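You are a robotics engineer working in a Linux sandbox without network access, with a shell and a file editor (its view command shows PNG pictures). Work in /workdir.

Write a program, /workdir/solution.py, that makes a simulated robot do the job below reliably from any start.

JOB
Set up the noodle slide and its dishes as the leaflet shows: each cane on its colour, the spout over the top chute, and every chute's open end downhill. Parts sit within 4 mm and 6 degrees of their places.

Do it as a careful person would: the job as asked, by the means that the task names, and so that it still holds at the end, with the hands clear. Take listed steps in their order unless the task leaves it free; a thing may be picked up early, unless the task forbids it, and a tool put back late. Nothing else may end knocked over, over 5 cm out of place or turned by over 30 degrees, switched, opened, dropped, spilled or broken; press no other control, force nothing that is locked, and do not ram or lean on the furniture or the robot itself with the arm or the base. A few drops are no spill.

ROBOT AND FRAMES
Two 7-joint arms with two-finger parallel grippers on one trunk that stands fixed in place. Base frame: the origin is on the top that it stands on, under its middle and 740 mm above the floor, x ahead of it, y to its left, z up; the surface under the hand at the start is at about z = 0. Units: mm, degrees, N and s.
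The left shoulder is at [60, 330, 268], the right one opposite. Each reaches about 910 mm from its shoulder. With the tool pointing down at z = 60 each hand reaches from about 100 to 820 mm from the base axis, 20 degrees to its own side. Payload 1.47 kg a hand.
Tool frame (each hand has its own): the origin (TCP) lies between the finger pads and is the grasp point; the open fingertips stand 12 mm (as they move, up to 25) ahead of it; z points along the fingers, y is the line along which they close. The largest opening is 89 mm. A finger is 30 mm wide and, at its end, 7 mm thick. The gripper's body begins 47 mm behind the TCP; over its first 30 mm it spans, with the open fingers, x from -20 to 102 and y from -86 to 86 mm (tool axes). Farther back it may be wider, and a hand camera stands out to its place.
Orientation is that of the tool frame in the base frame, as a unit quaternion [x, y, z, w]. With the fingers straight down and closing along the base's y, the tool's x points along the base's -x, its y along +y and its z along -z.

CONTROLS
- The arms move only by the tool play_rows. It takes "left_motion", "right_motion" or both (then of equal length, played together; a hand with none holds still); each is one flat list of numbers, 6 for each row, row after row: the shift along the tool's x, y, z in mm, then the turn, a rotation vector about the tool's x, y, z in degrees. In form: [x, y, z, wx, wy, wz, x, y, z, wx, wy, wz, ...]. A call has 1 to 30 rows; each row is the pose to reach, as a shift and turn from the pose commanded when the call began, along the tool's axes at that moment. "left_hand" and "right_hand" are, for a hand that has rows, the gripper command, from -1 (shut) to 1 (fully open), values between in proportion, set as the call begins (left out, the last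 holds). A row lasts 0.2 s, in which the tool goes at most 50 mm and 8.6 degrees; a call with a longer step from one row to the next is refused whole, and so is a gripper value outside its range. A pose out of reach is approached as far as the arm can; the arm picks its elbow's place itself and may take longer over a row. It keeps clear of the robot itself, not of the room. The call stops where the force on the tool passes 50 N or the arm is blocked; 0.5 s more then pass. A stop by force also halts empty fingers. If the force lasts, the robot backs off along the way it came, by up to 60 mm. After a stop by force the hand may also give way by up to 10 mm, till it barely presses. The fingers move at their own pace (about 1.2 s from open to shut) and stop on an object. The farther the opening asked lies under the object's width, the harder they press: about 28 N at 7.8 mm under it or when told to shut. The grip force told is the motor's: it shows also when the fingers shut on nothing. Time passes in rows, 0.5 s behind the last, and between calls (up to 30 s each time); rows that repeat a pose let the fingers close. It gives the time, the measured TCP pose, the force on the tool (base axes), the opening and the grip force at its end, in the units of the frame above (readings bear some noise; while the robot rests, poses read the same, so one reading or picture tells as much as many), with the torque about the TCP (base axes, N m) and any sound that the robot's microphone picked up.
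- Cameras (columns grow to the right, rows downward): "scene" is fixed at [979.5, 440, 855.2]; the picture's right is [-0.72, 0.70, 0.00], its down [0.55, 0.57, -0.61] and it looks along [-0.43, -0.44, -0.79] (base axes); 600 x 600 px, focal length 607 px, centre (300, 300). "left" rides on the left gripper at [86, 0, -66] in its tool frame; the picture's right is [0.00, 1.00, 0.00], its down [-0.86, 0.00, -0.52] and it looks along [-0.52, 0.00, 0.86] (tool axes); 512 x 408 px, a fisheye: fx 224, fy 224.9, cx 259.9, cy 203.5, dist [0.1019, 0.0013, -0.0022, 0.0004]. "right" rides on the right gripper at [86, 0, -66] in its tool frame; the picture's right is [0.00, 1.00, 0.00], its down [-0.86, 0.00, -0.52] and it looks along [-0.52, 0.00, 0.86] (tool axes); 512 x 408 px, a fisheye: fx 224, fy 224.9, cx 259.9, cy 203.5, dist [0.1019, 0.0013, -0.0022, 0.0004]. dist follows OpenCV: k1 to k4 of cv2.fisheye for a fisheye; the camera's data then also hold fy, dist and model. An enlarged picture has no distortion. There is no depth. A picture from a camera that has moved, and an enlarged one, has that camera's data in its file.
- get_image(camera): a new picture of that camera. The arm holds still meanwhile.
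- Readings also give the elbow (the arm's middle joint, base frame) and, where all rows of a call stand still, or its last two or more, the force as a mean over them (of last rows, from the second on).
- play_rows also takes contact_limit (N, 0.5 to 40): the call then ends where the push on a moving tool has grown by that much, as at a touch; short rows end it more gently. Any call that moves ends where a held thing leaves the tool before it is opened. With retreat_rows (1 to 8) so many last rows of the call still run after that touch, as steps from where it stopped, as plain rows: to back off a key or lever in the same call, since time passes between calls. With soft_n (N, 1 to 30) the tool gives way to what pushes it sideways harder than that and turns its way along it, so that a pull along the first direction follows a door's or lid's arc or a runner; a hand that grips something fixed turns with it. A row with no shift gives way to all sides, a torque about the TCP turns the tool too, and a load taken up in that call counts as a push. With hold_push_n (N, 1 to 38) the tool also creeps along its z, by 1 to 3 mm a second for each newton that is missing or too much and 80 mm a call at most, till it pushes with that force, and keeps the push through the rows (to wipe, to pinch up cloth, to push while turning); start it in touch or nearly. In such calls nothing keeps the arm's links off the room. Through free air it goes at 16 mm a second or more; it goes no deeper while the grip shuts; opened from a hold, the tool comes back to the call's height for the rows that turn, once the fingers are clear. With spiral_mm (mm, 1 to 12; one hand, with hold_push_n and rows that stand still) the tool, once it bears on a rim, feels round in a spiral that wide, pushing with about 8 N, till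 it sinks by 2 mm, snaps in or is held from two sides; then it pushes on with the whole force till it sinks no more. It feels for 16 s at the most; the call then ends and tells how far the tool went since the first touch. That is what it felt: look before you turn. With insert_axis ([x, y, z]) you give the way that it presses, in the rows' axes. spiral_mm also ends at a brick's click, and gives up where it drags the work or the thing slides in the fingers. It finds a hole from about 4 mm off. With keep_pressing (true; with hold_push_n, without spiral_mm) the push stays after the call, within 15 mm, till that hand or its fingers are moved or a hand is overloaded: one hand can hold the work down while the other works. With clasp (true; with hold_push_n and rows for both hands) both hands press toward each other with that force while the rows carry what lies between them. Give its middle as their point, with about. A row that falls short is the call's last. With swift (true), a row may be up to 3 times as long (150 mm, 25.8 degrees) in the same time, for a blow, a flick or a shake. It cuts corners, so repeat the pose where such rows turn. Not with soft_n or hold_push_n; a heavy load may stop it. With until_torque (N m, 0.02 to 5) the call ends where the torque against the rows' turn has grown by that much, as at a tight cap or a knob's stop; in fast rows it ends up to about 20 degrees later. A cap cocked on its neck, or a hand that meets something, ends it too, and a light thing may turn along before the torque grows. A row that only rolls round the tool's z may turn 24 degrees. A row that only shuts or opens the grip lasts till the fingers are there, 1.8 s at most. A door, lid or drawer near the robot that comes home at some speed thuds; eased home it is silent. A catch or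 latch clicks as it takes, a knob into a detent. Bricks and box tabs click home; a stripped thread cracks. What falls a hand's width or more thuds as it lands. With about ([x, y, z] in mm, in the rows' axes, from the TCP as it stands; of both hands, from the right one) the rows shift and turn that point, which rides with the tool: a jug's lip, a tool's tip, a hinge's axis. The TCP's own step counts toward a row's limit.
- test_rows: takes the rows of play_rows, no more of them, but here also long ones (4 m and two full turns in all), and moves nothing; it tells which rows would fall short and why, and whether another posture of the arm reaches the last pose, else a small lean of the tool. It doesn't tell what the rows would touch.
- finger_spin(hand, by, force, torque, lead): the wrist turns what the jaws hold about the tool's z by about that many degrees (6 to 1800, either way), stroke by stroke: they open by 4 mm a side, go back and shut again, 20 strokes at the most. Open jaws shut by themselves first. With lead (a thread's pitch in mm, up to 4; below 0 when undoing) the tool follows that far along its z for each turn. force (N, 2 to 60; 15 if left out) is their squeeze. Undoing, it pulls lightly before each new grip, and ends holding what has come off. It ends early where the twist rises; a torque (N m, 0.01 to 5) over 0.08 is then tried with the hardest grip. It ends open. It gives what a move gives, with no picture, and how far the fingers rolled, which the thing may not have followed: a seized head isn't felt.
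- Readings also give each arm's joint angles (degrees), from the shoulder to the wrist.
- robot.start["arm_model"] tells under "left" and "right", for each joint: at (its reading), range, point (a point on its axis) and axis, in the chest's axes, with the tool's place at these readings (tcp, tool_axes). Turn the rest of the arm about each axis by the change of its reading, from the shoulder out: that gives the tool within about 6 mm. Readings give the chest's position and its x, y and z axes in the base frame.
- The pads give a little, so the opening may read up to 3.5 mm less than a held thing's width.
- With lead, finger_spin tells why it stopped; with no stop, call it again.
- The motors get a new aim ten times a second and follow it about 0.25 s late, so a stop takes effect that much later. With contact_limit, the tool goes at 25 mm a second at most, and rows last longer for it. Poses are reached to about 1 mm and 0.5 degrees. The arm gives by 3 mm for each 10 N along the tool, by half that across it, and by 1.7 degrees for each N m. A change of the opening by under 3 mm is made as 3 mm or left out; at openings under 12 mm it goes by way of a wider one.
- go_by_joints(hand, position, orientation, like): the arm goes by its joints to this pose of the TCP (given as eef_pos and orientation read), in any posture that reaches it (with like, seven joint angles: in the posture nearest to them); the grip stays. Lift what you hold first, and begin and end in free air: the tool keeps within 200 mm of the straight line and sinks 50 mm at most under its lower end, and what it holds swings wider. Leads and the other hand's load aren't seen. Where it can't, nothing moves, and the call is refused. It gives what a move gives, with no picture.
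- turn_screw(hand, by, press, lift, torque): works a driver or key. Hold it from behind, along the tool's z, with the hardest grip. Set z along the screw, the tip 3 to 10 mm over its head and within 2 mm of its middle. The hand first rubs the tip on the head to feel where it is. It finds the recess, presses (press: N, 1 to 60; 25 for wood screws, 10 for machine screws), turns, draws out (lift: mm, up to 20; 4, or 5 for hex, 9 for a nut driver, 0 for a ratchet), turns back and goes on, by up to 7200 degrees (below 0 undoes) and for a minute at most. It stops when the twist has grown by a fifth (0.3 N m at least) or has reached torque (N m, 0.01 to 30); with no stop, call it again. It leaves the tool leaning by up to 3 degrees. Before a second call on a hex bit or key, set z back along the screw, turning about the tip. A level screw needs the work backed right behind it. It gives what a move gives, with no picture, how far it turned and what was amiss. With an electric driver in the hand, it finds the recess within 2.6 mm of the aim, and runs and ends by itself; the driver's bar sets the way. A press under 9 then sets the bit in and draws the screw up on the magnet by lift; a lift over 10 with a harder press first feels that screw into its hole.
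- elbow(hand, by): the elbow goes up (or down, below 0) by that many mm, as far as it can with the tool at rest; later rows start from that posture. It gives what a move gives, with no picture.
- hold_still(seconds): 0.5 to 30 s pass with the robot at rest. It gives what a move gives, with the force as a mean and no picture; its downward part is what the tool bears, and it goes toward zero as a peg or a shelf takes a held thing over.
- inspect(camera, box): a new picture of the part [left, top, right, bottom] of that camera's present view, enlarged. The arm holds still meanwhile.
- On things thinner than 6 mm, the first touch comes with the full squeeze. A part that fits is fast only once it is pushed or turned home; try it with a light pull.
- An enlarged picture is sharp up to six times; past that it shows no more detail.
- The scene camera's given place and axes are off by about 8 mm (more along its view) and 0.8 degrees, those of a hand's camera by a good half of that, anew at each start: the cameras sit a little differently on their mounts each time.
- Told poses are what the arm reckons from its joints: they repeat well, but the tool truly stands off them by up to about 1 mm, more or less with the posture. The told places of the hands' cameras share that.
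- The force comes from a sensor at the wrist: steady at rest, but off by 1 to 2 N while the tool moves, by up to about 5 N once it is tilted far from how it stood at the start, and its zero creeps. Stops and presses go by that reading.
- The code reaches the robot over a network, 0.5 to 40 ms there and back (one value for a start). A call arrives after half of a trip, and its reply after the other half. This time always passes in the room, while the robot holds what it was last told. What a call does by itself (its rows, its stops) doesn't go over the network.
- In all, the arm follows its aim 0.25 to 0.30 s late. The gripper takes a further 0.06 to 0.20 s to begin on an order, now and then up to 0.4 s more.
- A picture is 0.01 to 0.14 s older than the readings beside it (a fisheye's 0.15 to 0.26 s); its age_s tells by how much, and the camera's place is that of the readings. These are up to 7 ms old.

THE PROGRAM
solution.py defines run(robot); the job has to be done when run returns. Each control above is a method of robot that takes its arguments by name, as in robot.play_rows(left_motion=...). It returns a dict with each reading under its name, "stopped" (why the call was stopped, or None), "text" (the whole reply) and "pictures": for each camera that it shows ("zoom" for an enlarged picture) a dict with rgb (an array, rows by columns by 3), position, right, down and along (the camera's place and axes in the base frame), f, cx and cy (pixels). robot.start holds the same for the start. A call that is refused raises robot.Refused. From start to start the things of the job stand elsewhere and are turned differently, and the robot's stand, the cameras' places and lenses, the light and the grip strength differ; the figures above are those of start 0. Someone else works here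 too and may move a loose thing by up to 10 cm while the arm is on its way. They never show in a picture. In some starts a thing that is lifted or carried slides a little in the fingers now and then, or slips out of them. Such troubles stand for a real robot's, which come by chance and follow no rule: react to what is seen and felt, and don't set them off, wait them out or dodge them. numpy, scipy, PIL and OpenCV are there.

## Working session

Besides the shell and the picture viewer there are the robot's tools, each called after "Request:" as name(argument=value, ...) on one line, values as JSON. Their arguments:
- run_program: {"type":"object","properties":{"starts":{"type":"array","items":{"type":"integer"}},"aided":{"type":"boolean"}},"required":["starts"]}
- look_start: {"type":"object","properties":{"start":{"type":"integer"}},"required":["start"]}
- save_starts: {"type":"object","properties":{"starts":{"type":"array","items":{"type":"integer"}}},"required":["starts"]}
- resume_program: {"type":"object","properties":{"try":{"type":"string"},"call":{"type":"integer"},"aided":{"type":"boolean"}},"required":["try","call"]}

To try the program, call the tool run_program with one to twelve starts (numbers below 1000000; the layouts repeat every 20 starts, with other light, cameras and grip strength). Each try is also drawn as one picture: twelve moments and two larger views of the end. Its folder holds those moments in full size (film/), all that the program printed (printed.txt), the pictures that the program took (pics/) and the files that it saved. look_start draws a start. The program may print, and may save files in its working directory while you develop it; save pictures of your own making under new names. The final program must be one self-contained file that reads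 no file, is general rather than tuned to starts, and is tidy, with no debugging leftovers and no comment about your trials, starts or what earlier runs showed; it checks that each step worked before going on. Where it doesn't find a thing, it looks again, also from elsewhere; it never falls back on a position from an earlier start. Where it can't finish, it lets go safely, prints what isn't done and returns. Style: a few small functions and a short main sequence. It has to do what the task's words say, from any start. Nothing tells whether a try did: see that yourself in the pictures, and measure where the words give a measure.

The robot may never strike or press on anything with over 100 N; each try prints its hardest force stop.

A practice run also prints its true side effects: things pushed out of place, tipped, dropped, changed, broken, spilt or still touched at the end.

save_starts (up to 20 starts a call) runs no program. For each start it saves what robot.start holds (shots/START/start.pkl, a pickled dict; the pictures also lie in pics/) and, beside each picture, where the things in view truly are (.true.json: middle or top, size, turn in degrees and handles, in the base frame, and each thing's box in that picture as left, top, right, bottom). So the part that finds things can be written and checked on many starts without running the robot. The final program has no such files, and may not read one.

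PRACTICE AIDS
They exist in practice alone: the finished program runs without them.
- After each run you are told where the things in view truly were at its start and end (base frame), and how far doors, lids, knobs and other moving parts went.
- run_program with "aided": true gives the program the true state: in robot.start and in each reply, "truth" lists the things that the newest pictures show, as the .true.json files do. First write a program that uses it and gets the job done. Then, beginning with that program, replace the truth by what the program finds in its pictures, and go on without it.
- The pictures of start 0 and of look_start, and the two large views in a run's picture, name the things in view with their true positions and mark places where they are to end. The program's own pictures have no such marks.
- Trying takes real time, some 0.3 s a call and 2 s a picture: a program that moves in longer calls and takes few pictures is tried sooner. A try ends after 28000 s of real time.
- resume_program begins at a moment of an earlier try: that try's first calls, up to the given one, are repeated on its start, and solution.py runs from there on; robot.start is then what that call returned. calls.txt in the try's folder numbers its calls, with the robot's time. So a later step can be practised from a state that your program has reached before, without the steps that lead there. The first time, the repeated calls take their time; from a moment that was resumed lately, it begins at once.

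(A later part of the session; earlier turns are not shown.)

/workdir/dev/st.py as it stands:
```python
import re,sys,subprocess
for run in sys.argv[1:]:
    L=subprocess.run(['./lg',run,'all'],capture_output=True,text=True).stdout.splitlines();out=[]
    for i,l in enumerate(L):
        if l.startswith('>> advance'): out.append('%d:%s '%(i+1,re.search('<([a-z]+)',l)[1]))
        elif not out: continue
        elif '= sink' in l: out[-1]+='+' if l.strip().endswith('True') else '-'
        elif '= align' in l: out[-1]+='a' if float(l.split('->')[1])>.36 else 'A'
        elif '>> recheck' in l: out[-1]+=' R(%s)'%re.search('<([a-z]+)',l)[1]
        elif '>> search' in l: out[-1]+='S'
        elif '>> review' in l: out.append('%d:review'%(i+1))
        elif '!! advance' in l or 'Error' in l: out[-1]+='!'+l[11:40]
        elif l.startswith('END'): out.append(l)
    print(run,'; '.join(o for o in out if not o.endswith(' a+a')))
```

Request:
run_program(starts=[50,51,52,53,54,55,56,57,58,59,61,65], aided=false)

```text
start 50: the program ran to its end; ended at 1361 s after 692 calls; force stops 0; side effects: none; picture: runs/021_start50/film.png
truly, at the start (base frame, mm): noodle slide base middle [555.0, -34.0, 18.0], turned -177.0 degrees; basin middle [587.0, -251.0, 23.0], turned 92.0 degrees; draining basket middle [619.0, -397.0, 28.0], turned 148.0 degrees; dipping cup middle [482.0, -235.0, 29.0], turned 92.0 degrees; dipping cup middle [485.0, -315.0, 29.0], turned 92.0 degrees; ginger pot middle [469.0, -410.0, 22.0], turned 41.0 degrees; pot lid middle [321.0, -384.0, 15.0], turned -41.0 degrees; yellow banded cane middle [361.0, 229.0, 31.0], turned 22.0 degrees; yellow banded cane middle [502.0, 168.0, 31.0], turned 70.0 degrees; bamboo chute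 middle [625.0, 275.0, 36.0], turned 90.0 degrees; blue banded cane middle [259.0, 333.0, 48.0], turned 112.0 degrees; blue banded cane middle [439.0, 322.0, 54.0], turned -75.0 degrees; bamboo chute middle [557.0, 275.0, 36.0], turned 90.0 degrees; red banded cane middle [380.0, 335.0, 76.0], turned 90.0 degrees; red banded cane middle [425.0, 375.0, 76.0], turned 90.0 degrees; bamboo chute middle [497.0, 317.0, 35.0], turned 92.0 degrees
truly, at the end (base frame, mm): noodle slide base middle [555.0, -34.0, 18.0], turned -177.0 degrees; basin middle [629.0, 29.0, 33.0], turned 73.0 degrees; draining basket middle [630.0, 29.0, 42.0], turned -152.0 degrees; dipping cup middle [514.0, -36.0, 39.0], turned -121.0 degrees; dipping cup middle [584.0, -54.0, 39.0], turned -73.0 degrees; ginger pot middle [655.0, -57.0, 32.0], turned 91.0 degrees; pot lid middle [655.0, -57.0, 55.0], turned 145.0 degrees; yellow banded cane middle [554.0, 43.0, 41.0], turned 162.0 degrees; yellow banded cane middle [474.0, 39.0, 41.0], turned 156.0 degrees; bamboo chute middle [514.0, 41.0, 83.0], turned 2.0 degrees; blue banded cane middle [453.0, -14.0, 64.0], turned -8.0 degrees; blue banded cane middle [456.0, -94.0, 64.0], turned 2.0 degrees; bamboo chute middle [455.0, -54.0, 128.0], turned 92.0 degrees; red banded cane middle [589.0, -113.0, 86.0], turned -65.0 degrees; red banded cane middle [509.0, -116.0, 86.0], turned 91.0 degrees; bamboo chute middle [549.0, -115.0, 173.0], turned -177.0 degrees
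survey: the left arm did not get through
red cane: it slipped out of the fingers
The noodle slide is set up.

start 51: the program ran to its end; ended at 1393 s after 697 calls; force stops 0; side effects: none; picture: runs/021_start51/film.png
truly, at the start (base frame, mm): noodle slide base middle [614.0, -20.0, 18.0], turned 86.0 degrees; basin middle [650.0, -255.0, 23.0], turned 90.0 degrees; draining basket middle [642.0, -407.0, 28.0], turned -79.0 degrees; dipping cup middle [525.0, -217.0, 29.0], turned 173.0 degrees; dipping cup middle [545.0, -315.0, 29.0], turned 90.0 degrees; ginger pot middle [541.0, -370.0, 22.0], turned -89.0 degrees; pot lid middle [450.0, -395.0, 20.0], turned 90.0 degrees; yellow banded cane middle [379.0, 252.0, 25.0], turned -62.0 degrees; yellow banded cane middle [475.0, 215.0, 31.0], turned 90.0 degrees; bamboo chute middle [675.0, 275.0, 36.0], turned 90.0 degrees; blue banded cane middle [421.0, 189.0, 54.0], turned 158.0 degrees; blue banded cane middle [470.0, 334.0, 54.0], turned 98.0 degrees; bamboo chute middle [607.0, 275.0, 36.0], turned 90.0 degrees; red banded cane middle [430.0, 335.0, 76.0], turned 90.0 degrees; red banded cane middle [475.0, 375.0, 76.0], turned 90.0 degrees; bamboo chute middle [539.0, 275.0, 36.0], turned 90.0 degrees
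truly, at the end (base frame, mm): noodle slide base middle [614.0, -20.0, 18.0], turned 86.0 degrees; basin middle [669.0, -101.0, 33.0], turned 164.0 degrees; draining basket middle [670.0, -101.0, 42.0], turned -1.0 degrees; dipping cup middle [592.0, -46.0, 39.0], turned -101.0 degrees; dipping cup middle [617.0, 22.0, 39.0], turned 47.0 degrees; ginger pot middle [581.0, -115.0, 32.0], turned 36.0 degrees; pot lid middle [581.0, -115.0, 55.0], turned -145.0 degrees; yellow banded cane middle [697.0, 52.0, 41.0], turned 26.0 degrees; yellow banded cane middle [691.0, -27.0, 41.0], turned -20.0 degrees; bamboo chute middle [535.0, -4.0, 173.0], turned 86.0 degrees; blue banded cane middle [567.0, 86.0, 64.0], turned -56.0 degrees; blue banded cane middle [646.0, 80.0, 64.0], turned 4.0 degrees; bamboo chute middle [607.0, 83.0, 128.0], turned -4.0 degrees; red banded cane middle [532.0, -44.0, 86.0], turned 69.0 degrees; red banded cane middle [538.0, 36.0, 86.0], turned 9.0 degrees; bamboo chute middle [694.0, 12.0, 83.0], turned -94.0 degrees
The noodle slide is set up.

start 52: the program ran to its end; ended at 1211 s after 617 calls; force stops 0; side effects: none; picture: runs/021_start52/film.png
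truly, at the start (base frame, mm): noodle slide base middle [558.0, -19.0, 18.0], turned 94.0 degrees; basin middle [650.0, -255.0, 23.0], turned 90.0 degrees; draining basket middle [678.0, -398.0, 28.0], turned 18.0 degrees; dipping cup middle [514.0, -222.0, 29.0], turned 67.0 degrees; dipping cup middle [539.0, -336.0, 29.0], turned -9.0 degrees; ginger pot middle [521.0, -416.0, 22.0], turned -106.0 degrees; pot lid middle [450.0, -395.0, 20.0], turned 90.0 degrees; yellow banded cane middle [430.0, 175.0, 31.0], turned 90.0 degrees; yellow banded cane middle [475.0, 215.0, 31.0], turned 90.0 degrees; bamboo chute middle [675.0, 275.0, 36.0], turned 90.0 degrees; blue banded cane middle [319.0, 293.0, 48.0], turned -84.0 degrees; blue banded cane middle [475.0, 295.0, 54.0], turned 90.0 degrees; bamboo chute middle [607.0, 275.0, 36.0], turned 90.0 degrees; red banded cane middle [430.0, 335.0, 76.0], turned 90.0 degrees; red banded cane middle [475.0, 375.0, 76.0], turned 90.0 degrees; bamboo chute middle [539.0, 275.0, 36.0], turned 90.0 degrees
truly, at the end (base frame, mm): noodle slide base middle [558.0, -19.0, 18.0], turned 94.0 degrees; basin middle [625.0, -92.0, 33.0], turned -146.0 degrees; draining basket middle [624.0, -94.0, 42.0], turned 122.0 degrees; dipping cup middle [556.0, 23.0, 39.0], turned -179.0 degrees; dipping cup middle [541.0, -48.0, 39.0], turned 25.0 degrees; ginger pot middle [538.0, -119.0, 32.0], turned 52.0 degrees; pot lid middle [538.0, -119.0, 55.0], turned 168.0 degrees; yellow banded cane middle [630.0, 64.0, 41.0], turned 73.0 degrees; yellow banded cane middle [635.0, -16.0, 41.0], turned 31.0 degrees; bamboo chute middle [633.0, 24.0, 83.0], turned -86.0 degrees; blue banded cane middle [577.0, 85.0, 64.0], turned 115.0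 degrees; blue banded cane middle [497.0, 79.0, 64.0], turned -170.0 degrees; bamboo chute middle [537.0, 82.0, 128.0], turned 4.0 degrees; red banded cane middle [480.0, -54.0, 86.0], turned -31.0 degrees; red banded cane middle [475.0, 26.0, 86.0], turned 32.0 degrees; bamboo chute middle [478.0, -14.0, 173.0], turned 94.0 degrees
The noodle slide is set up.

start 53: the program ran to its end; ended at 1965 s after 961 calls; force stops 0; side effects: none; picture: runs/021_start53/film.png
truly, at the start (base frame, mm): noodle slide base middle [508.0, -73.0, 18.0], turned -85.0 degrees; basin middle [622.0, -319.0, 23.0], turned 1.0 degrees; draining basket middle [600.0, -425.0, 28.0], turned 90.0 degrees; dipping cup middle [509.0, -277.0, 29.0], turned -136.0 degrees; dipping cup middle [495.0, -365.0, 29.0], turned 90.0 degrees; ginger pot middle [457.0, -429.0, 22.0], turned -86.0 degrees; pot lid middle [400.0, -445.0, 20.0], turned 90.0 degrees; yellow banded cane middle [291.0, 185.0, 25.0], turned 82.0 degrees; yellow banded cane middle [372.0, 364.0, 25.0], turned -18.0 degrees; bamboo chute middle [631.0, 226.0, 36.0], turned 90.0 degrees; blue banded cane middle [372.0, 131.0, 54.0], turned 91.0 degrees; blue banded cane middle [434.0, 211.0, 54.0], turned 146.0 degrees; bamboo chute middle [564.0, 266.0, 35.0], turned -80.0 degrees; red banded cane middle [386.0, 284.0, 76.0], turned 90.0 degrees; red banded cane middle [430.0, 324.0, 76.0], turned 90.0 degrees; bamboo chute middle [495.0, 225.0, 36.0], turned 90.0 degrees
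truly, at the end (base frame, mm): noodle slide base middle [508.0, -73.0, 18.0], turned -85.0 degrees; basin middle [440.0, -2.0, 33.0], turned 121.0 degrees; draining basket middle [441.0, -2.0, 42.0], turned -165.0 degrees; dipping cup middle [526.0, -42.0, 39.0], turned 17.0 degrees; dipping cup middle [512.0, -114.0, 39.0], turned -139.0 degrees; ginger pot middle [527.0, 28.0, 32.0], turned -17.0 degrees; pot lid middle [527.0, 28.0, 55.0], turned 27.0 degrees; yellow banded cane middle [431.0, -77.0, 41.0], turned 123.0 degrees; yellow banded cane middle [438.0, -157.0, 41.0], turned -63.0 degrees; bamboo chute middle [532.0, -173.0, 128.0], turned -175.0 degrees; blue banded cane middle [492.0, -176.0, 64.0], turned -150.0 degrees; blue banded cane middle [572.0, -169.0, 64.0], turned 175.0 degrees; bamboo chute middle [435.0, -117.0, 83.0], turned 95.0 degrees; red banded cane middle [592.0, -115.0, 86.0], turned 119.0 degrees; red banded cane middle [585.0, -36.0, 86.0], turned -178.0 degrees; bamboo chute middle [589.0, -75.0, 173.0], turned -85.0 degrees
Not done: white cane, spout

start 54: the program ran to its end; ended at 1284 s after 639 calls; force stops 0; side effects: none; picture: runs/021_start54/film.png
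truly, at the start (base frame, mm): noodle slide base middle [586.0, -13.0, 18.0], turned 89.0 degrees; basin middle [650.0, -255.0, 23.0], turned 90.0 degrees; draining basket middle [651.0, -386.0, 28.0], turned -17.0 degrees; dipping cup middle [545.0, -235.0, 29.0], turned 90.0 degrees; dipping cup middle [542.0, -329.0, 29.0], turned 153.0 degrees; ginger pot middle [511.0, -394.0, 22.0], turned 88.0 degrees; pot lid middle [417.0, -390.0, 20.0], turned -33.0 degrees; yellow banded cane middle [361.0, 323.0, 25.0], turned -70.0 degrees; yellow banded cane middle [481.0, 216.0, 31.0], turned 90.0 degrees; bamboo chute middle [681.0, 277.0, 36.0], turned 90.0 degrees; blue banded cane middle [418.0, 185.0, 54.0], turned 177.0 degrees; blue banded cane middle [484.0, 259.0, 54.0], turned 60.0 degrees; bamboo chute middle [613.0, 277.0, 36.0], turned 90.0 degrees; red banded cane middle [436.0, 336.0, 76.0], turned 90.0 degrees; red banded cane middle [480.0, 376.0, 76.0], turned 90.0 degrees; bamboo chute middle [545.0, 277.0, 36.0], turned 90.0 degrees
truly, at the end (base frame, mm): noodle slide base middle [586.0, -13.0, 18.0], turned 89.0 degrees; basin middle [646.0, -91.0, 33.0], turned 138.0 degrees; draining basket middle [646.0, -92.0, 42.0], turned 113.0 degrees; dipping cup middle [566.0, -40.0, 39.0], turned -87.0 degrees; dipping cup middle [586.0, 30.0, 39.0], turned 161.0 degrees; ginger pot middle [558.0, -111.0, 32.0], turned -153.0 degrees; pot lid middle [558.0, -111.0, 55.0], turned 142.0 degrees; yellow banded cane middle [664.0, 64.0, 41.0], turned -44.0 degrees; yellow banded cane middle [663.0, -16.0, 41.0], turned -61.0 degrees; bamboo chute middle [664.0, 24.0, 83.0], turned -91.0 degrees; blue banded cane middle [533.0, 90.0, 64.0], turned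 1.0 degrees; blue banded cane middle [613.0, 88.0, 64.0], turned -109.0 degrees; bamboo chute middle [506.0, -2.0, 173.0], turned 89.0 degrees; red banded cane middle [507.0, 39.0, 86.0], turned 112.0 degrees; red banded cane middle [505.0, -42.0, 86.0], turned -73.0 degrees; bamboo chute middle [573.0, 89.0, 128.0], turned -1.0 degrees
spout: the fingers did not get hold of it
The noodle slide is set up.

start 55: the program ran to its end; ended at 1429 s after 684 calls; force stops 0; side effects: none; picture: runs/021_start55/film.png
truly, at the start (base frame, mm): noodle slide base middle [552.0, -19.0, 18.0], turned -84.0 degrees; basin middle [666.0, -236.0, 23.0], turned -169.0 degrees; draining basket middle [682.0, -386.0, 28.0], turned -79.0 degrees; dipping cup middle [521.0, -238.0, 29.0], turned -5.0 degrees; dipping cup middle [545.0, -315.0, 29.0], turned 90.0 degrees; ginger pot middle [480.0, -327.0, 22.0], turned -108.0 degrees; pot lid middle [450.0, -395.0, 20.0], turned 90.0 degrees; yellow banded cane middle [430.0, 255.0, 31.0], turned 169.0 degrees; yellow banded cane middle [475.0, 215.0, 31.0], turned 90.0 degrees; bamboo chute middle [675.0, 275.0, 36.0], turned 90.0 degrees; blue banded cane middle [348.0, 243.0, 48.0], turned -173.0 degrees; blue banded cane middle [475.0, 295.0, 54.0], turned 90.0 degrees; bamboo chute middle [607.0, 275.0, 36.0], turned 90.0 degrees; red banded cane middle [430.0, 335.0, 76.0], turned 90.0 degrees; red banded cane middle [475.0, 375.0, 76.0], turned 90.0 degrees; bamboo chute middle [539.0, 275.0, 36.0], turned 90.0 degrees
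truly, at the end (base frame, mm): noodle slide base middle [552.0, -19.0, 18.0], turned -84.0 degrees; basin middle [483.0, 51.0, 33.0], turned 126.0 degrees; draining basket middle [483.0, 51.0, 42.0], turned 117.0 degrees; dipping cup middle [569.0, 11.0, 39.0], turned -132.0 degrees; dipping cup middle [556.0, -59.0, 39.0], turned 163.0 degrees; ginger pot middle [569.0, 82.0, 32.0], turned -50.0 degrees; pot lid middle [569.0, 81.0, 55.0], turned -178.0 degrees; yellow banded cane middle [475.0, -24.0, 41.0], turned -153.0 degrees; yellow banded cane middle [484.0, -104.0, 41.0], turned 159.0 degrees; bamboo chute middle [479.0, -64.0, 83.0], turned 96.0 degrees; blue banded cane middle [537.0, -123.0, 64.0], turned 118.0 degrees; blue banded cane middle [617.0, -114.0, 64.0], turned -64.0 degrees; bamboo chute middle [577.0, -118.0, 128.0], turned -174.0 degrees; red banded cane middle [628.0, 20.0, 86.0], turned 64.0 degrees; red banded cane middle [637.0, -60.0, 86.0], turned 30.0 degrees; bamboo chute middle [633.0, -20.0, 173.0], turned -84.0 degrees
The noodle slide is set up.

start 56: the program ran to its end; ended at 1238 s after 637 calls; force stops 0; side effects: none; picture: runs/021_start56/film.png
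truly, at the start (base frame, mm): noodle slide base middle [550.0, -20.0, 18.0], turned 90.0 degrees; basin middle [635.0, -240.0, 23.0], turned 91.0 degrees; draining basket middle [671.0, -390.0, 28.0], turned 136.0 degrees; dipping cup middle [530.0, -222.0, 29.0], turned 91.0 degrees; dipping cup middle [531.0, -302.0, 29.0], turned 91.0 degrees; ginger pot middle [521.0, -366.0, 22.0], turned -63.0 degrees; pot lid middle [437.0, -383.0, 20.0], turned 91.0 degrees; yellow banded cane middle [455.0, 256.0, 31.0], turned -4.0 degrees; yellow banded cane middle [572.0, 133.0, 25.0], turned -178.0 degrees; bamboo chute middle [675.0, 275.0, 36.0], turned 90.0 degrees; blue banded cane middle [332.0, 330.0, 48.0], turned 174.0 degrees; blue banded cane middle [475.0, 295.0, 54.0], turned 90.0 degrees; bamboo chute middle [607.0, 275.0, 36.0], turned 90.0 degrees; red banded cane middle [430.0, 335.0, 76.0], turned 90.0 degrees; red banded cane middle [475.0, 375.0, 76.0], turned 90.0 degrees; bamboo chute middle [539.0, 275.0, 36.0], turned 90.0 degrees
truly, at the end (base frame, mm): noodle slide base middle [550.0, -20.0, 18.0], turned 90.0 degrees; basin middle [612.0, -97.0, 33.0], turned 75.0 degrees; draining basket middle [612.0, -98.0, 42.0], turned -2.0 degrees; dipping cup middle [531.0, -48.0, 39.0], turned -37.0 degrees; dipping cup middle [551.0, 22.0, 39.0], turned 91.0 degrees; ginger pot middle [524.0, -119.0, 32.0], turned -9.0 degrees; pot lid middle [524.0, -118.0, 55.0], turned -39.0 degrees; yellow banded cane middle [628.0, -22.0, 41.0], turned 14.0 degrees; yellow banded cane middle [627.0, 58.0, 41.0], turned 122.0 degrees; bamboo chute middle [628.0, 18.0, 83.0], turned -90.0 degrees; blue banded cane middle [575.0, 82.0, 64.0], turned 163.0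 degrees; blue banded cane middle [495.0, 82.0, 64.0], turned 101.0 degrees; bamboo chute middle [535.0, 82.0, 128.0], turned 0.0 degrees; red banded cane middle [470.0, 30.0, 86.0], turned 58.0 degrees; red banded cane middle [471.0, -50.0, 86.0], turned 55.0 degrees; bamboo chute middle [471.0, -11.0, 173.0], turned 90.0 degrees
blue cane: it slipped out of the fingers
The noodle slide is set up.

start 57: the program ran to its end; ended at 1400 s after 706 calls; force stops 0; side effects: none; picture: runs/021_start57/film.png
truly, at the start (base frame, mm): noodle slide base middle [572.0, -14.0, 18.0], turned 91.0 degrees; basin middle [658.0, -261.0, 23.0], turned 91.0 degrees; draining basket middle [658.0, -405.0, 28.0], turned -33.0 degrees; dipping cup middle [519.0, -229.0, 29.0], turned 135.0 degrees; dipping cup middle [508.0, -331.0, 29.0], turned -173.0 degrees; ginger pot middle [521.0, -409.0, 22.0], turned -30.0 degrees; pot lid middle [442.0, -386.0, 20.0], turned -8.0 degrees; yellow banded cane middle [348.0, 292.0, 25.0], turned 15.0 degrees; yellow banded cane middle [475.0, 215.0, 31.0], turned 90.0 degrees; bamboo chute middle [675.0, 275.0, 36.0], turned 90.0 degrees; blue banded cane middle [416.0, 229.0, 54.0], turned -125.0 degrees; blue banded cane middle [475.0, 295.0, 54.0], turned 90.0 degrees; bamboo chute middle [607.0, 275.0, 36.0], turned 90.0 degrees; red banded cane middle [430.0, 335.0, 76.0], turned 90.0 degrees; red banded cane middle [475.0, 375.0, 76.0], turned 90.0 degrees; bamboo chute middle [539.0, 275.0, 36.0], turned 90.0 degrees
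truly, at the end (base frame, mm): noodle slide base middle [572.0, -14.0, 18.0], turned 91.0 degrees; basin middle [635.0, -91.0, 33.0], turned 145.0 degrees; draining basket middle [636.0, -91.0, 42.0], turned 139.0 degrees; dipping cup middle [571.0, 27.0, 39.0], turned -166.0 degrees; dipping cup middle [553.0, -43.0, 39.0], turned -60.0 degrees; ginger pot middle [548.0, -114.0, 32.0], turned -30.0 degrees; pot lid middle [547.0, -114.0, 55.0], turned 91.0 degrees; yellow banded cane middle [649.0, -15.0, 41.0], turned -164.0 degrees; yellow banded cane middle [647.0, 65.0, 41.0], turned 101.0 degrees; bamboo chute middle [649.0, 25.0, 83.0], turned -89.0 degrees; blue banded cane middle [515.0, 86.0, 64.0], turned -94.0 degrees; blue banded cane middle [595.0, 88.0, 64.0], turned -53.0 degrees; bamboo chute middle [492.0, -7.0, 173.0], turned 91.0 degrees; red banded cane middle [493.0, -46.0, 86.0], turned -160.0 degrees; red banded cane middle [491.0, 34.0, 86.0], turned 117.0 degrees; bamboo chute middle [555.0, 87.0, 128.0], turned 1.0 degrees
chute: it slipped out of the fingers
The noodle slide is set up.

start 58: the program ran to its end; ended at 1306 s after 681 calls; force stops 0; side effects: none; picture: runs/021_start58/film.png
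truly, at the start (base frame, mm): noodle slide base middle [547.0, -68.0, 18.0], turned 98.0 degrees; basin middle [600.0, -305.0, 23.0], turned 90.0 degrees; draining basket middle [600.0, -425.0, 28.0], turned 90.0 degrees; dipping cup middle [495.0, -285.0, 29.0], turned 90.0 degrees; dipping cup middle [465.0, -373.0, 29.0], turned 66.0 degrees; ginger pot middle [496.0, -462.0, 22.0], turned -99.0 degrees; pot lid middle [379.0, -429.0, 20.0], turned -134.0 degrees; yellow banded cane middle [294.0, 240.0, 25.0], turned -155.0 degrees; yellow banded cane middle [425.0, 165.0, 31.0], turned 90.0 degrees; bamboo chute middle [625.0, 225.0, 36.0], turned 90.0 degrees; blue banded cane middle [377.0, 183.0, 54.0], turned 87.0 degrees; blue banded cane middle [426.0, 275.0, 54.0], turned 27.0 degrees; bamboo chute middle [557.0, 225.0, 36.0], turned 90.0 degrees; red banded cane middle [380.0, 285.0, 76.0], turned 90.0 degrees; red banded cane middle [425.0, 325.0, 76.0], turned 90.0 degrees; bamboo chute middle [489.0, 225.0, 36.0], turned 90.0 degrees
truly, at the end (base frame, mm): noodle slide base middle [547.0, -68.0, 18.0], turned 98.0 degrees; basin middle [619.0, -136.0, 33.0], turned 106.0 degrees; draining basket middle [619.0, -136.0, 42.0], turned -155.0 degrees; dipping cup middle [541.0, -26.0, 39.0], turned -159.0 degrees; dipping cup middle [531.0, -98.0, 39.0], turned -136.0 degrees; ginger pot middle [535.0, -169.0, 32.0], turned 21.0 degrees; pot lid middle [535.0, -169.0, 55.0], turned -53.0 degrees; yellow banded cane middle [624.0, -59.0, 41.0], turned -72.0 degrees; yellow banded cane middle [613.0, 20.0, 41.0], turned 139.0 degrees; bamboo chute middle [619.0, -19.0, 83.0], turned -82.0 degrees; blue banded cane middle [479.0, 26.0, 64.0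], turned 145.0 degrees; blue banded cane middle [558.0, 37.0, 64.0], turned -96.0 degrees; bamboo chute middle [518.0, 31.0, 128.0], turned 8.0 degrees; red banded cane middle [461.0, -29.0, 86.0], turned -19.0 degrees; red banded cane middle [472.0, -108.0, 86.0], turned 75.0 degrees; bamboo chute middle [467.0, -69.0, 173.0], turned 98.0 degrees
The noodle slide is set up.

start 59: the program ran to its end; ended at 1334 s after 645 calls; force stops 0; side effects: none; picture: runs/021_start59/film.png
truly, at the start (base frame, mm): noodle slide base middle [582.0, -125.0, 18.0], turned -92.0 degrees; basin middle [650.0, -355.0, 23.0], turned 90.0 degrees; draining basket middle [650.0, -475.0, 28.0], turned 90.0 degrees; dipping cup middle [545.0, -335.0, 29.0], turned 90.0 degrees; dipping cup middle [515.0, -431.0, 29.0], turned -159.0 degrees; ginger pot middle [441.0, -510.0, 22.0], turned -151.0 degrees; pot lid middle [363.0, -482.0, 14.0], turned -5.0 degrees; yellow banded cane middle [337.0, 175.0, 25.0], turned -89.0 degrees; yellow banded cane middle [475.0, 115.0, 31.0], turned 90.0 degrees; bamboo chute middle [675.0, 175.0, 36.0], turned 90.0 degrees; blue banded cane middle [317.0, 116.0, 48.0], turned -27.0 degrees; blue banded cane middle [482.0, 163.0, 54.0], turned -156.0 degrees; bamboo chute middle [607.0, 175.0, 36.0], turned 90.0 degrees; red banded cane middle [430.0, 235.0, 76.0], turned 90.0 degrees; red banded cane middle [475.0, 275.0, 76.0], turned 90.0 degrees; bamboo chute middle [539.0, 175.0, 36.0], turned 90.0 degrees
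truly, at the end (base frame, mm): noodle slide base middle [582.0, -124.0, 18.0], turned -92.0 degrees; basin middle [525.0, -46.0, 33.0], turned 98.0 degrees; draining basket middle [524.0, -46.0, 42.0], turned 173.0 degrees; dipping cup middle [581.0, -167.0, 39.0], turned -26.0 degrees; dipping cup middle [604.0, -97.0, 39.0], turned -151.0 degrees; ginger pot middle [613.0, -27.0, 32.0], turned 174.0 degrees; pot lid middle [613.0, -27.0, 55.0], turned -20.0 degrees; yellow banded cane middle [502.0, -200.0, 41.0], turned -52.0 degrees; yellow banded cane middle [506.0, -120.0, 41.0], turned -69.0 degrees; bamboo chute middle [662.0, -137.0, 173.0], turned -92.0 degrees; blue banded cane middle [554.0, -225.0, 64.0], turned 5.0 degrees; blue banded cane middle [634.0, -228.0, 64.0], turned 24.0 degrees; bamboo chute middle [504.0, -159.0, 83.0], turned 88.0 degrees; red banded cane middle [661.0, -177.0, 86.0], turned -131.0 degrees; red banded cane middle [663.0, -97.0, 86.0], turned 136.0 degrees; bamboo chute middle [594.0, -227.0, 128.0], turned 178.0 degrees
The noodle slide is set up.

start 61: the program ran to its end; ended at 1363 s after 697 calls; force stops 0; side effects: none; picture: runs/021_start61/film.png
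truly, at the start (base frame, mm): noodle slide base middle [598.0, -27.0, 18.0], turned 93.0 degrees; basin middle [650.0, -255.0, 23.0], turned 90.0 degrees; draining basket middle [670.0, -386.0, 28.0], turned 100.0 degrees; dipping cup middle [545.0, -235.0, 29.0], turned 90.0 degrees; dipping cup middle [562.0, -337.0, 29.0], turned 170.0 degrees; ginger pot middle [542.0, -415.0, 22.0], turned 52.0 degrees; pot lid middle [450.0, -395.0, 20.0], turned 90.0 degrees; yellow banded cane middle [415.0, 189.0, 31.0], turned -146.0 degrees; yellow banded cane middle [475.0, 215.0, 31.0], turned 90.0 degrees; bamboo chute middle [675.0, 275.0, 36.0], turned 90.0 degrees; blue banded cane middle [268.0, 276.0, 48.0], turned -68.0 degrees; blue banded cane middle [475.0, 295.0, 54.0], turned 90.0 degrees; bamboo chute middle [607.0, 275.0, 36.0], turned 90.0 degrees; red banded cane middle [430.0, 335.0, 76.0], turned 90.0 degrees; red banded cane middle [475.0, 375.0, 76.0], turned 90.0 degrees; bamboo chute middle [539.0, 275.0, 36.0], turned 90.0 degrees
truly, at the end (base frame, mm): noodle slide base middle [598.0, -27.0, 18.0], turned 93.0 degrees; basin middle [663.0, -101.0, 33.0], turned -29.0 degrees; draining basket middle [662.0, -102.0, 42.0], turned 21.0 degrees; dipping cup middle [596.0, 16.0, 39.0], turned -159.0 degrees; dipping cup middle [580.0, -55.0, 39.0], turned 150.0 degrees; ginger pot middle [576.0, -126.0, 32.0], turned -156.0 degrees; pot lid middle [576.0, -126.0, 55.0], turned -41.0 degrees; yellow banded cane middle [671.0, 55.0, 41.0], turned -108.0 degrees; yellow banded cane middle [675.0, -25.0, 41.0], turned -33.0 degrees; bamboo chute middle [673.0, 15.0, 83.0], turned -87.0 degrees; blue banded cane middle [618.0, 76.0, 64.0],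 turned 79.0 degrees; blue banded cane middle [538.0, 72.0, 64.0], turned -170.0 degrees; bamboo chute middle [518.0, -21.0, 173.0], turned 93.0 degrees; red banded cane middle [520.0, -61.0, 86.0], turned 167.0 degrees; red banded cane middle [516.0, 19.0, 86.0], turned 71.0 degrees; bamboo chute middle [578.0, 74.0, 128.0], turned 3.0 degrees
basin: the fingers did not get hold of it
The noodle slide is set up.

start 65: the program ran to its end; ended at 1956 s after 964 calls; force stops 0; side effects: none; picture: runs/021_start65/film.png
truly, at the start (base frame, mm): noodle slide base middle [569.0, -20.0, 18.0], turned 91.0 degrees; basin middle [663.0, -239.0, 23.0], turned 17.0 degrees; draining basket middle [629.0, -392.0, 28.0], turned 1.0 degrees; dipping cup middle [520.0, -227.0, 29.0], turned -117.0 degrees; dipping cup middle [506.0, -318.0, 29.0], turned -71.0 degrees; ginger pot middle [545.0, -395.0, 22.0], turned 90.0 degrees; pot lid middle [450.0, -395.0, 20.0], turned 90.0 degrees; yellow banded cane middle [426.0, 204.0, 31.0], turned -152.0 degrees; yellow banded cane middle [475.0, 215.0, 31.0], turned 90.0 degrees; bamboo chute middle [675.0, 275.0, 36.0], turned 90.0 degrees; blue banded cane middle [313.0, 254.0, 48.0], turned 146.0 degrees; blue banded cane middle [475.0, 295.0, 54.0], turned 90.0 degrees; bamboo chute middle [607.0, 275.0, 36.0], turned 90.0 degrees; red banded cane middle [430.0, 335.0, 76.0], turned 90.0 degrees; red banded cane middle [475.0, 375.0, 76.0], turned 90.0 degrees; bamboo chute middle [539.0, 275.0, 36.0], turned 90.0 degrees
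truly, at the end (base frame, mm): noodle slide base middle [568.0, -20.0, 18.0], turned 91.0 degrees; basin middle [632.0, -95.0, 33.0], turned -35.0 degrees; draining basket middle [632.0, -95.0, 42.0], turned 48.0 degrees; dipping cup middle [549.0, -49.0, 39.0], turned -36.0 degrees; dipping cup middle [568.0, 21.0, 39.0], turned -143.0 degrees; ginger pot middle [545.0, -119.0, 32.0], turned 87.0 degrees; pot lid middle [545.0, -119.0, 55.0], turned -47.0 degrees; yellow banded cane middle [646.0, -20.0, 41.0], turned 166.0 degrees; yellow banded cane middle [643.0, 60.0, 41.0], turned 38.0 degrees; bamboo chute middle [645.0, 20.0, 83.0], turned -89.0 degrees; blue banded cane middle [591.0, 82.0, 64.0], turned -73.0 degrees; blue banded cane middle [511.0, 81.0, 64.0], turned 122.0 degrees; bamboo chute middle [488.0, -12.0, 173.0], turned 92.0 degrees; red banded cane middle [489.0, -52.0, 86.0], turned -20.0 degrees; red banded cane middle [487.0, 28.0, 86.0], turned 19.0 degrees; bamboo chute middle [551.0, 81.0, 128.0], turned 1.0 degrees
cup: it was not where it had been seen
spout: it slipped out of the fingers
spout: it slipped out of the fingers
spout: no hand can take it
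spout: no hand can take it
spout: no hand can take it
spout: no hand can take it
spout: no hand can take it
spout: no hand can take it
spout: no hand can take it
spout: no hand can take it
Not done: spout
```

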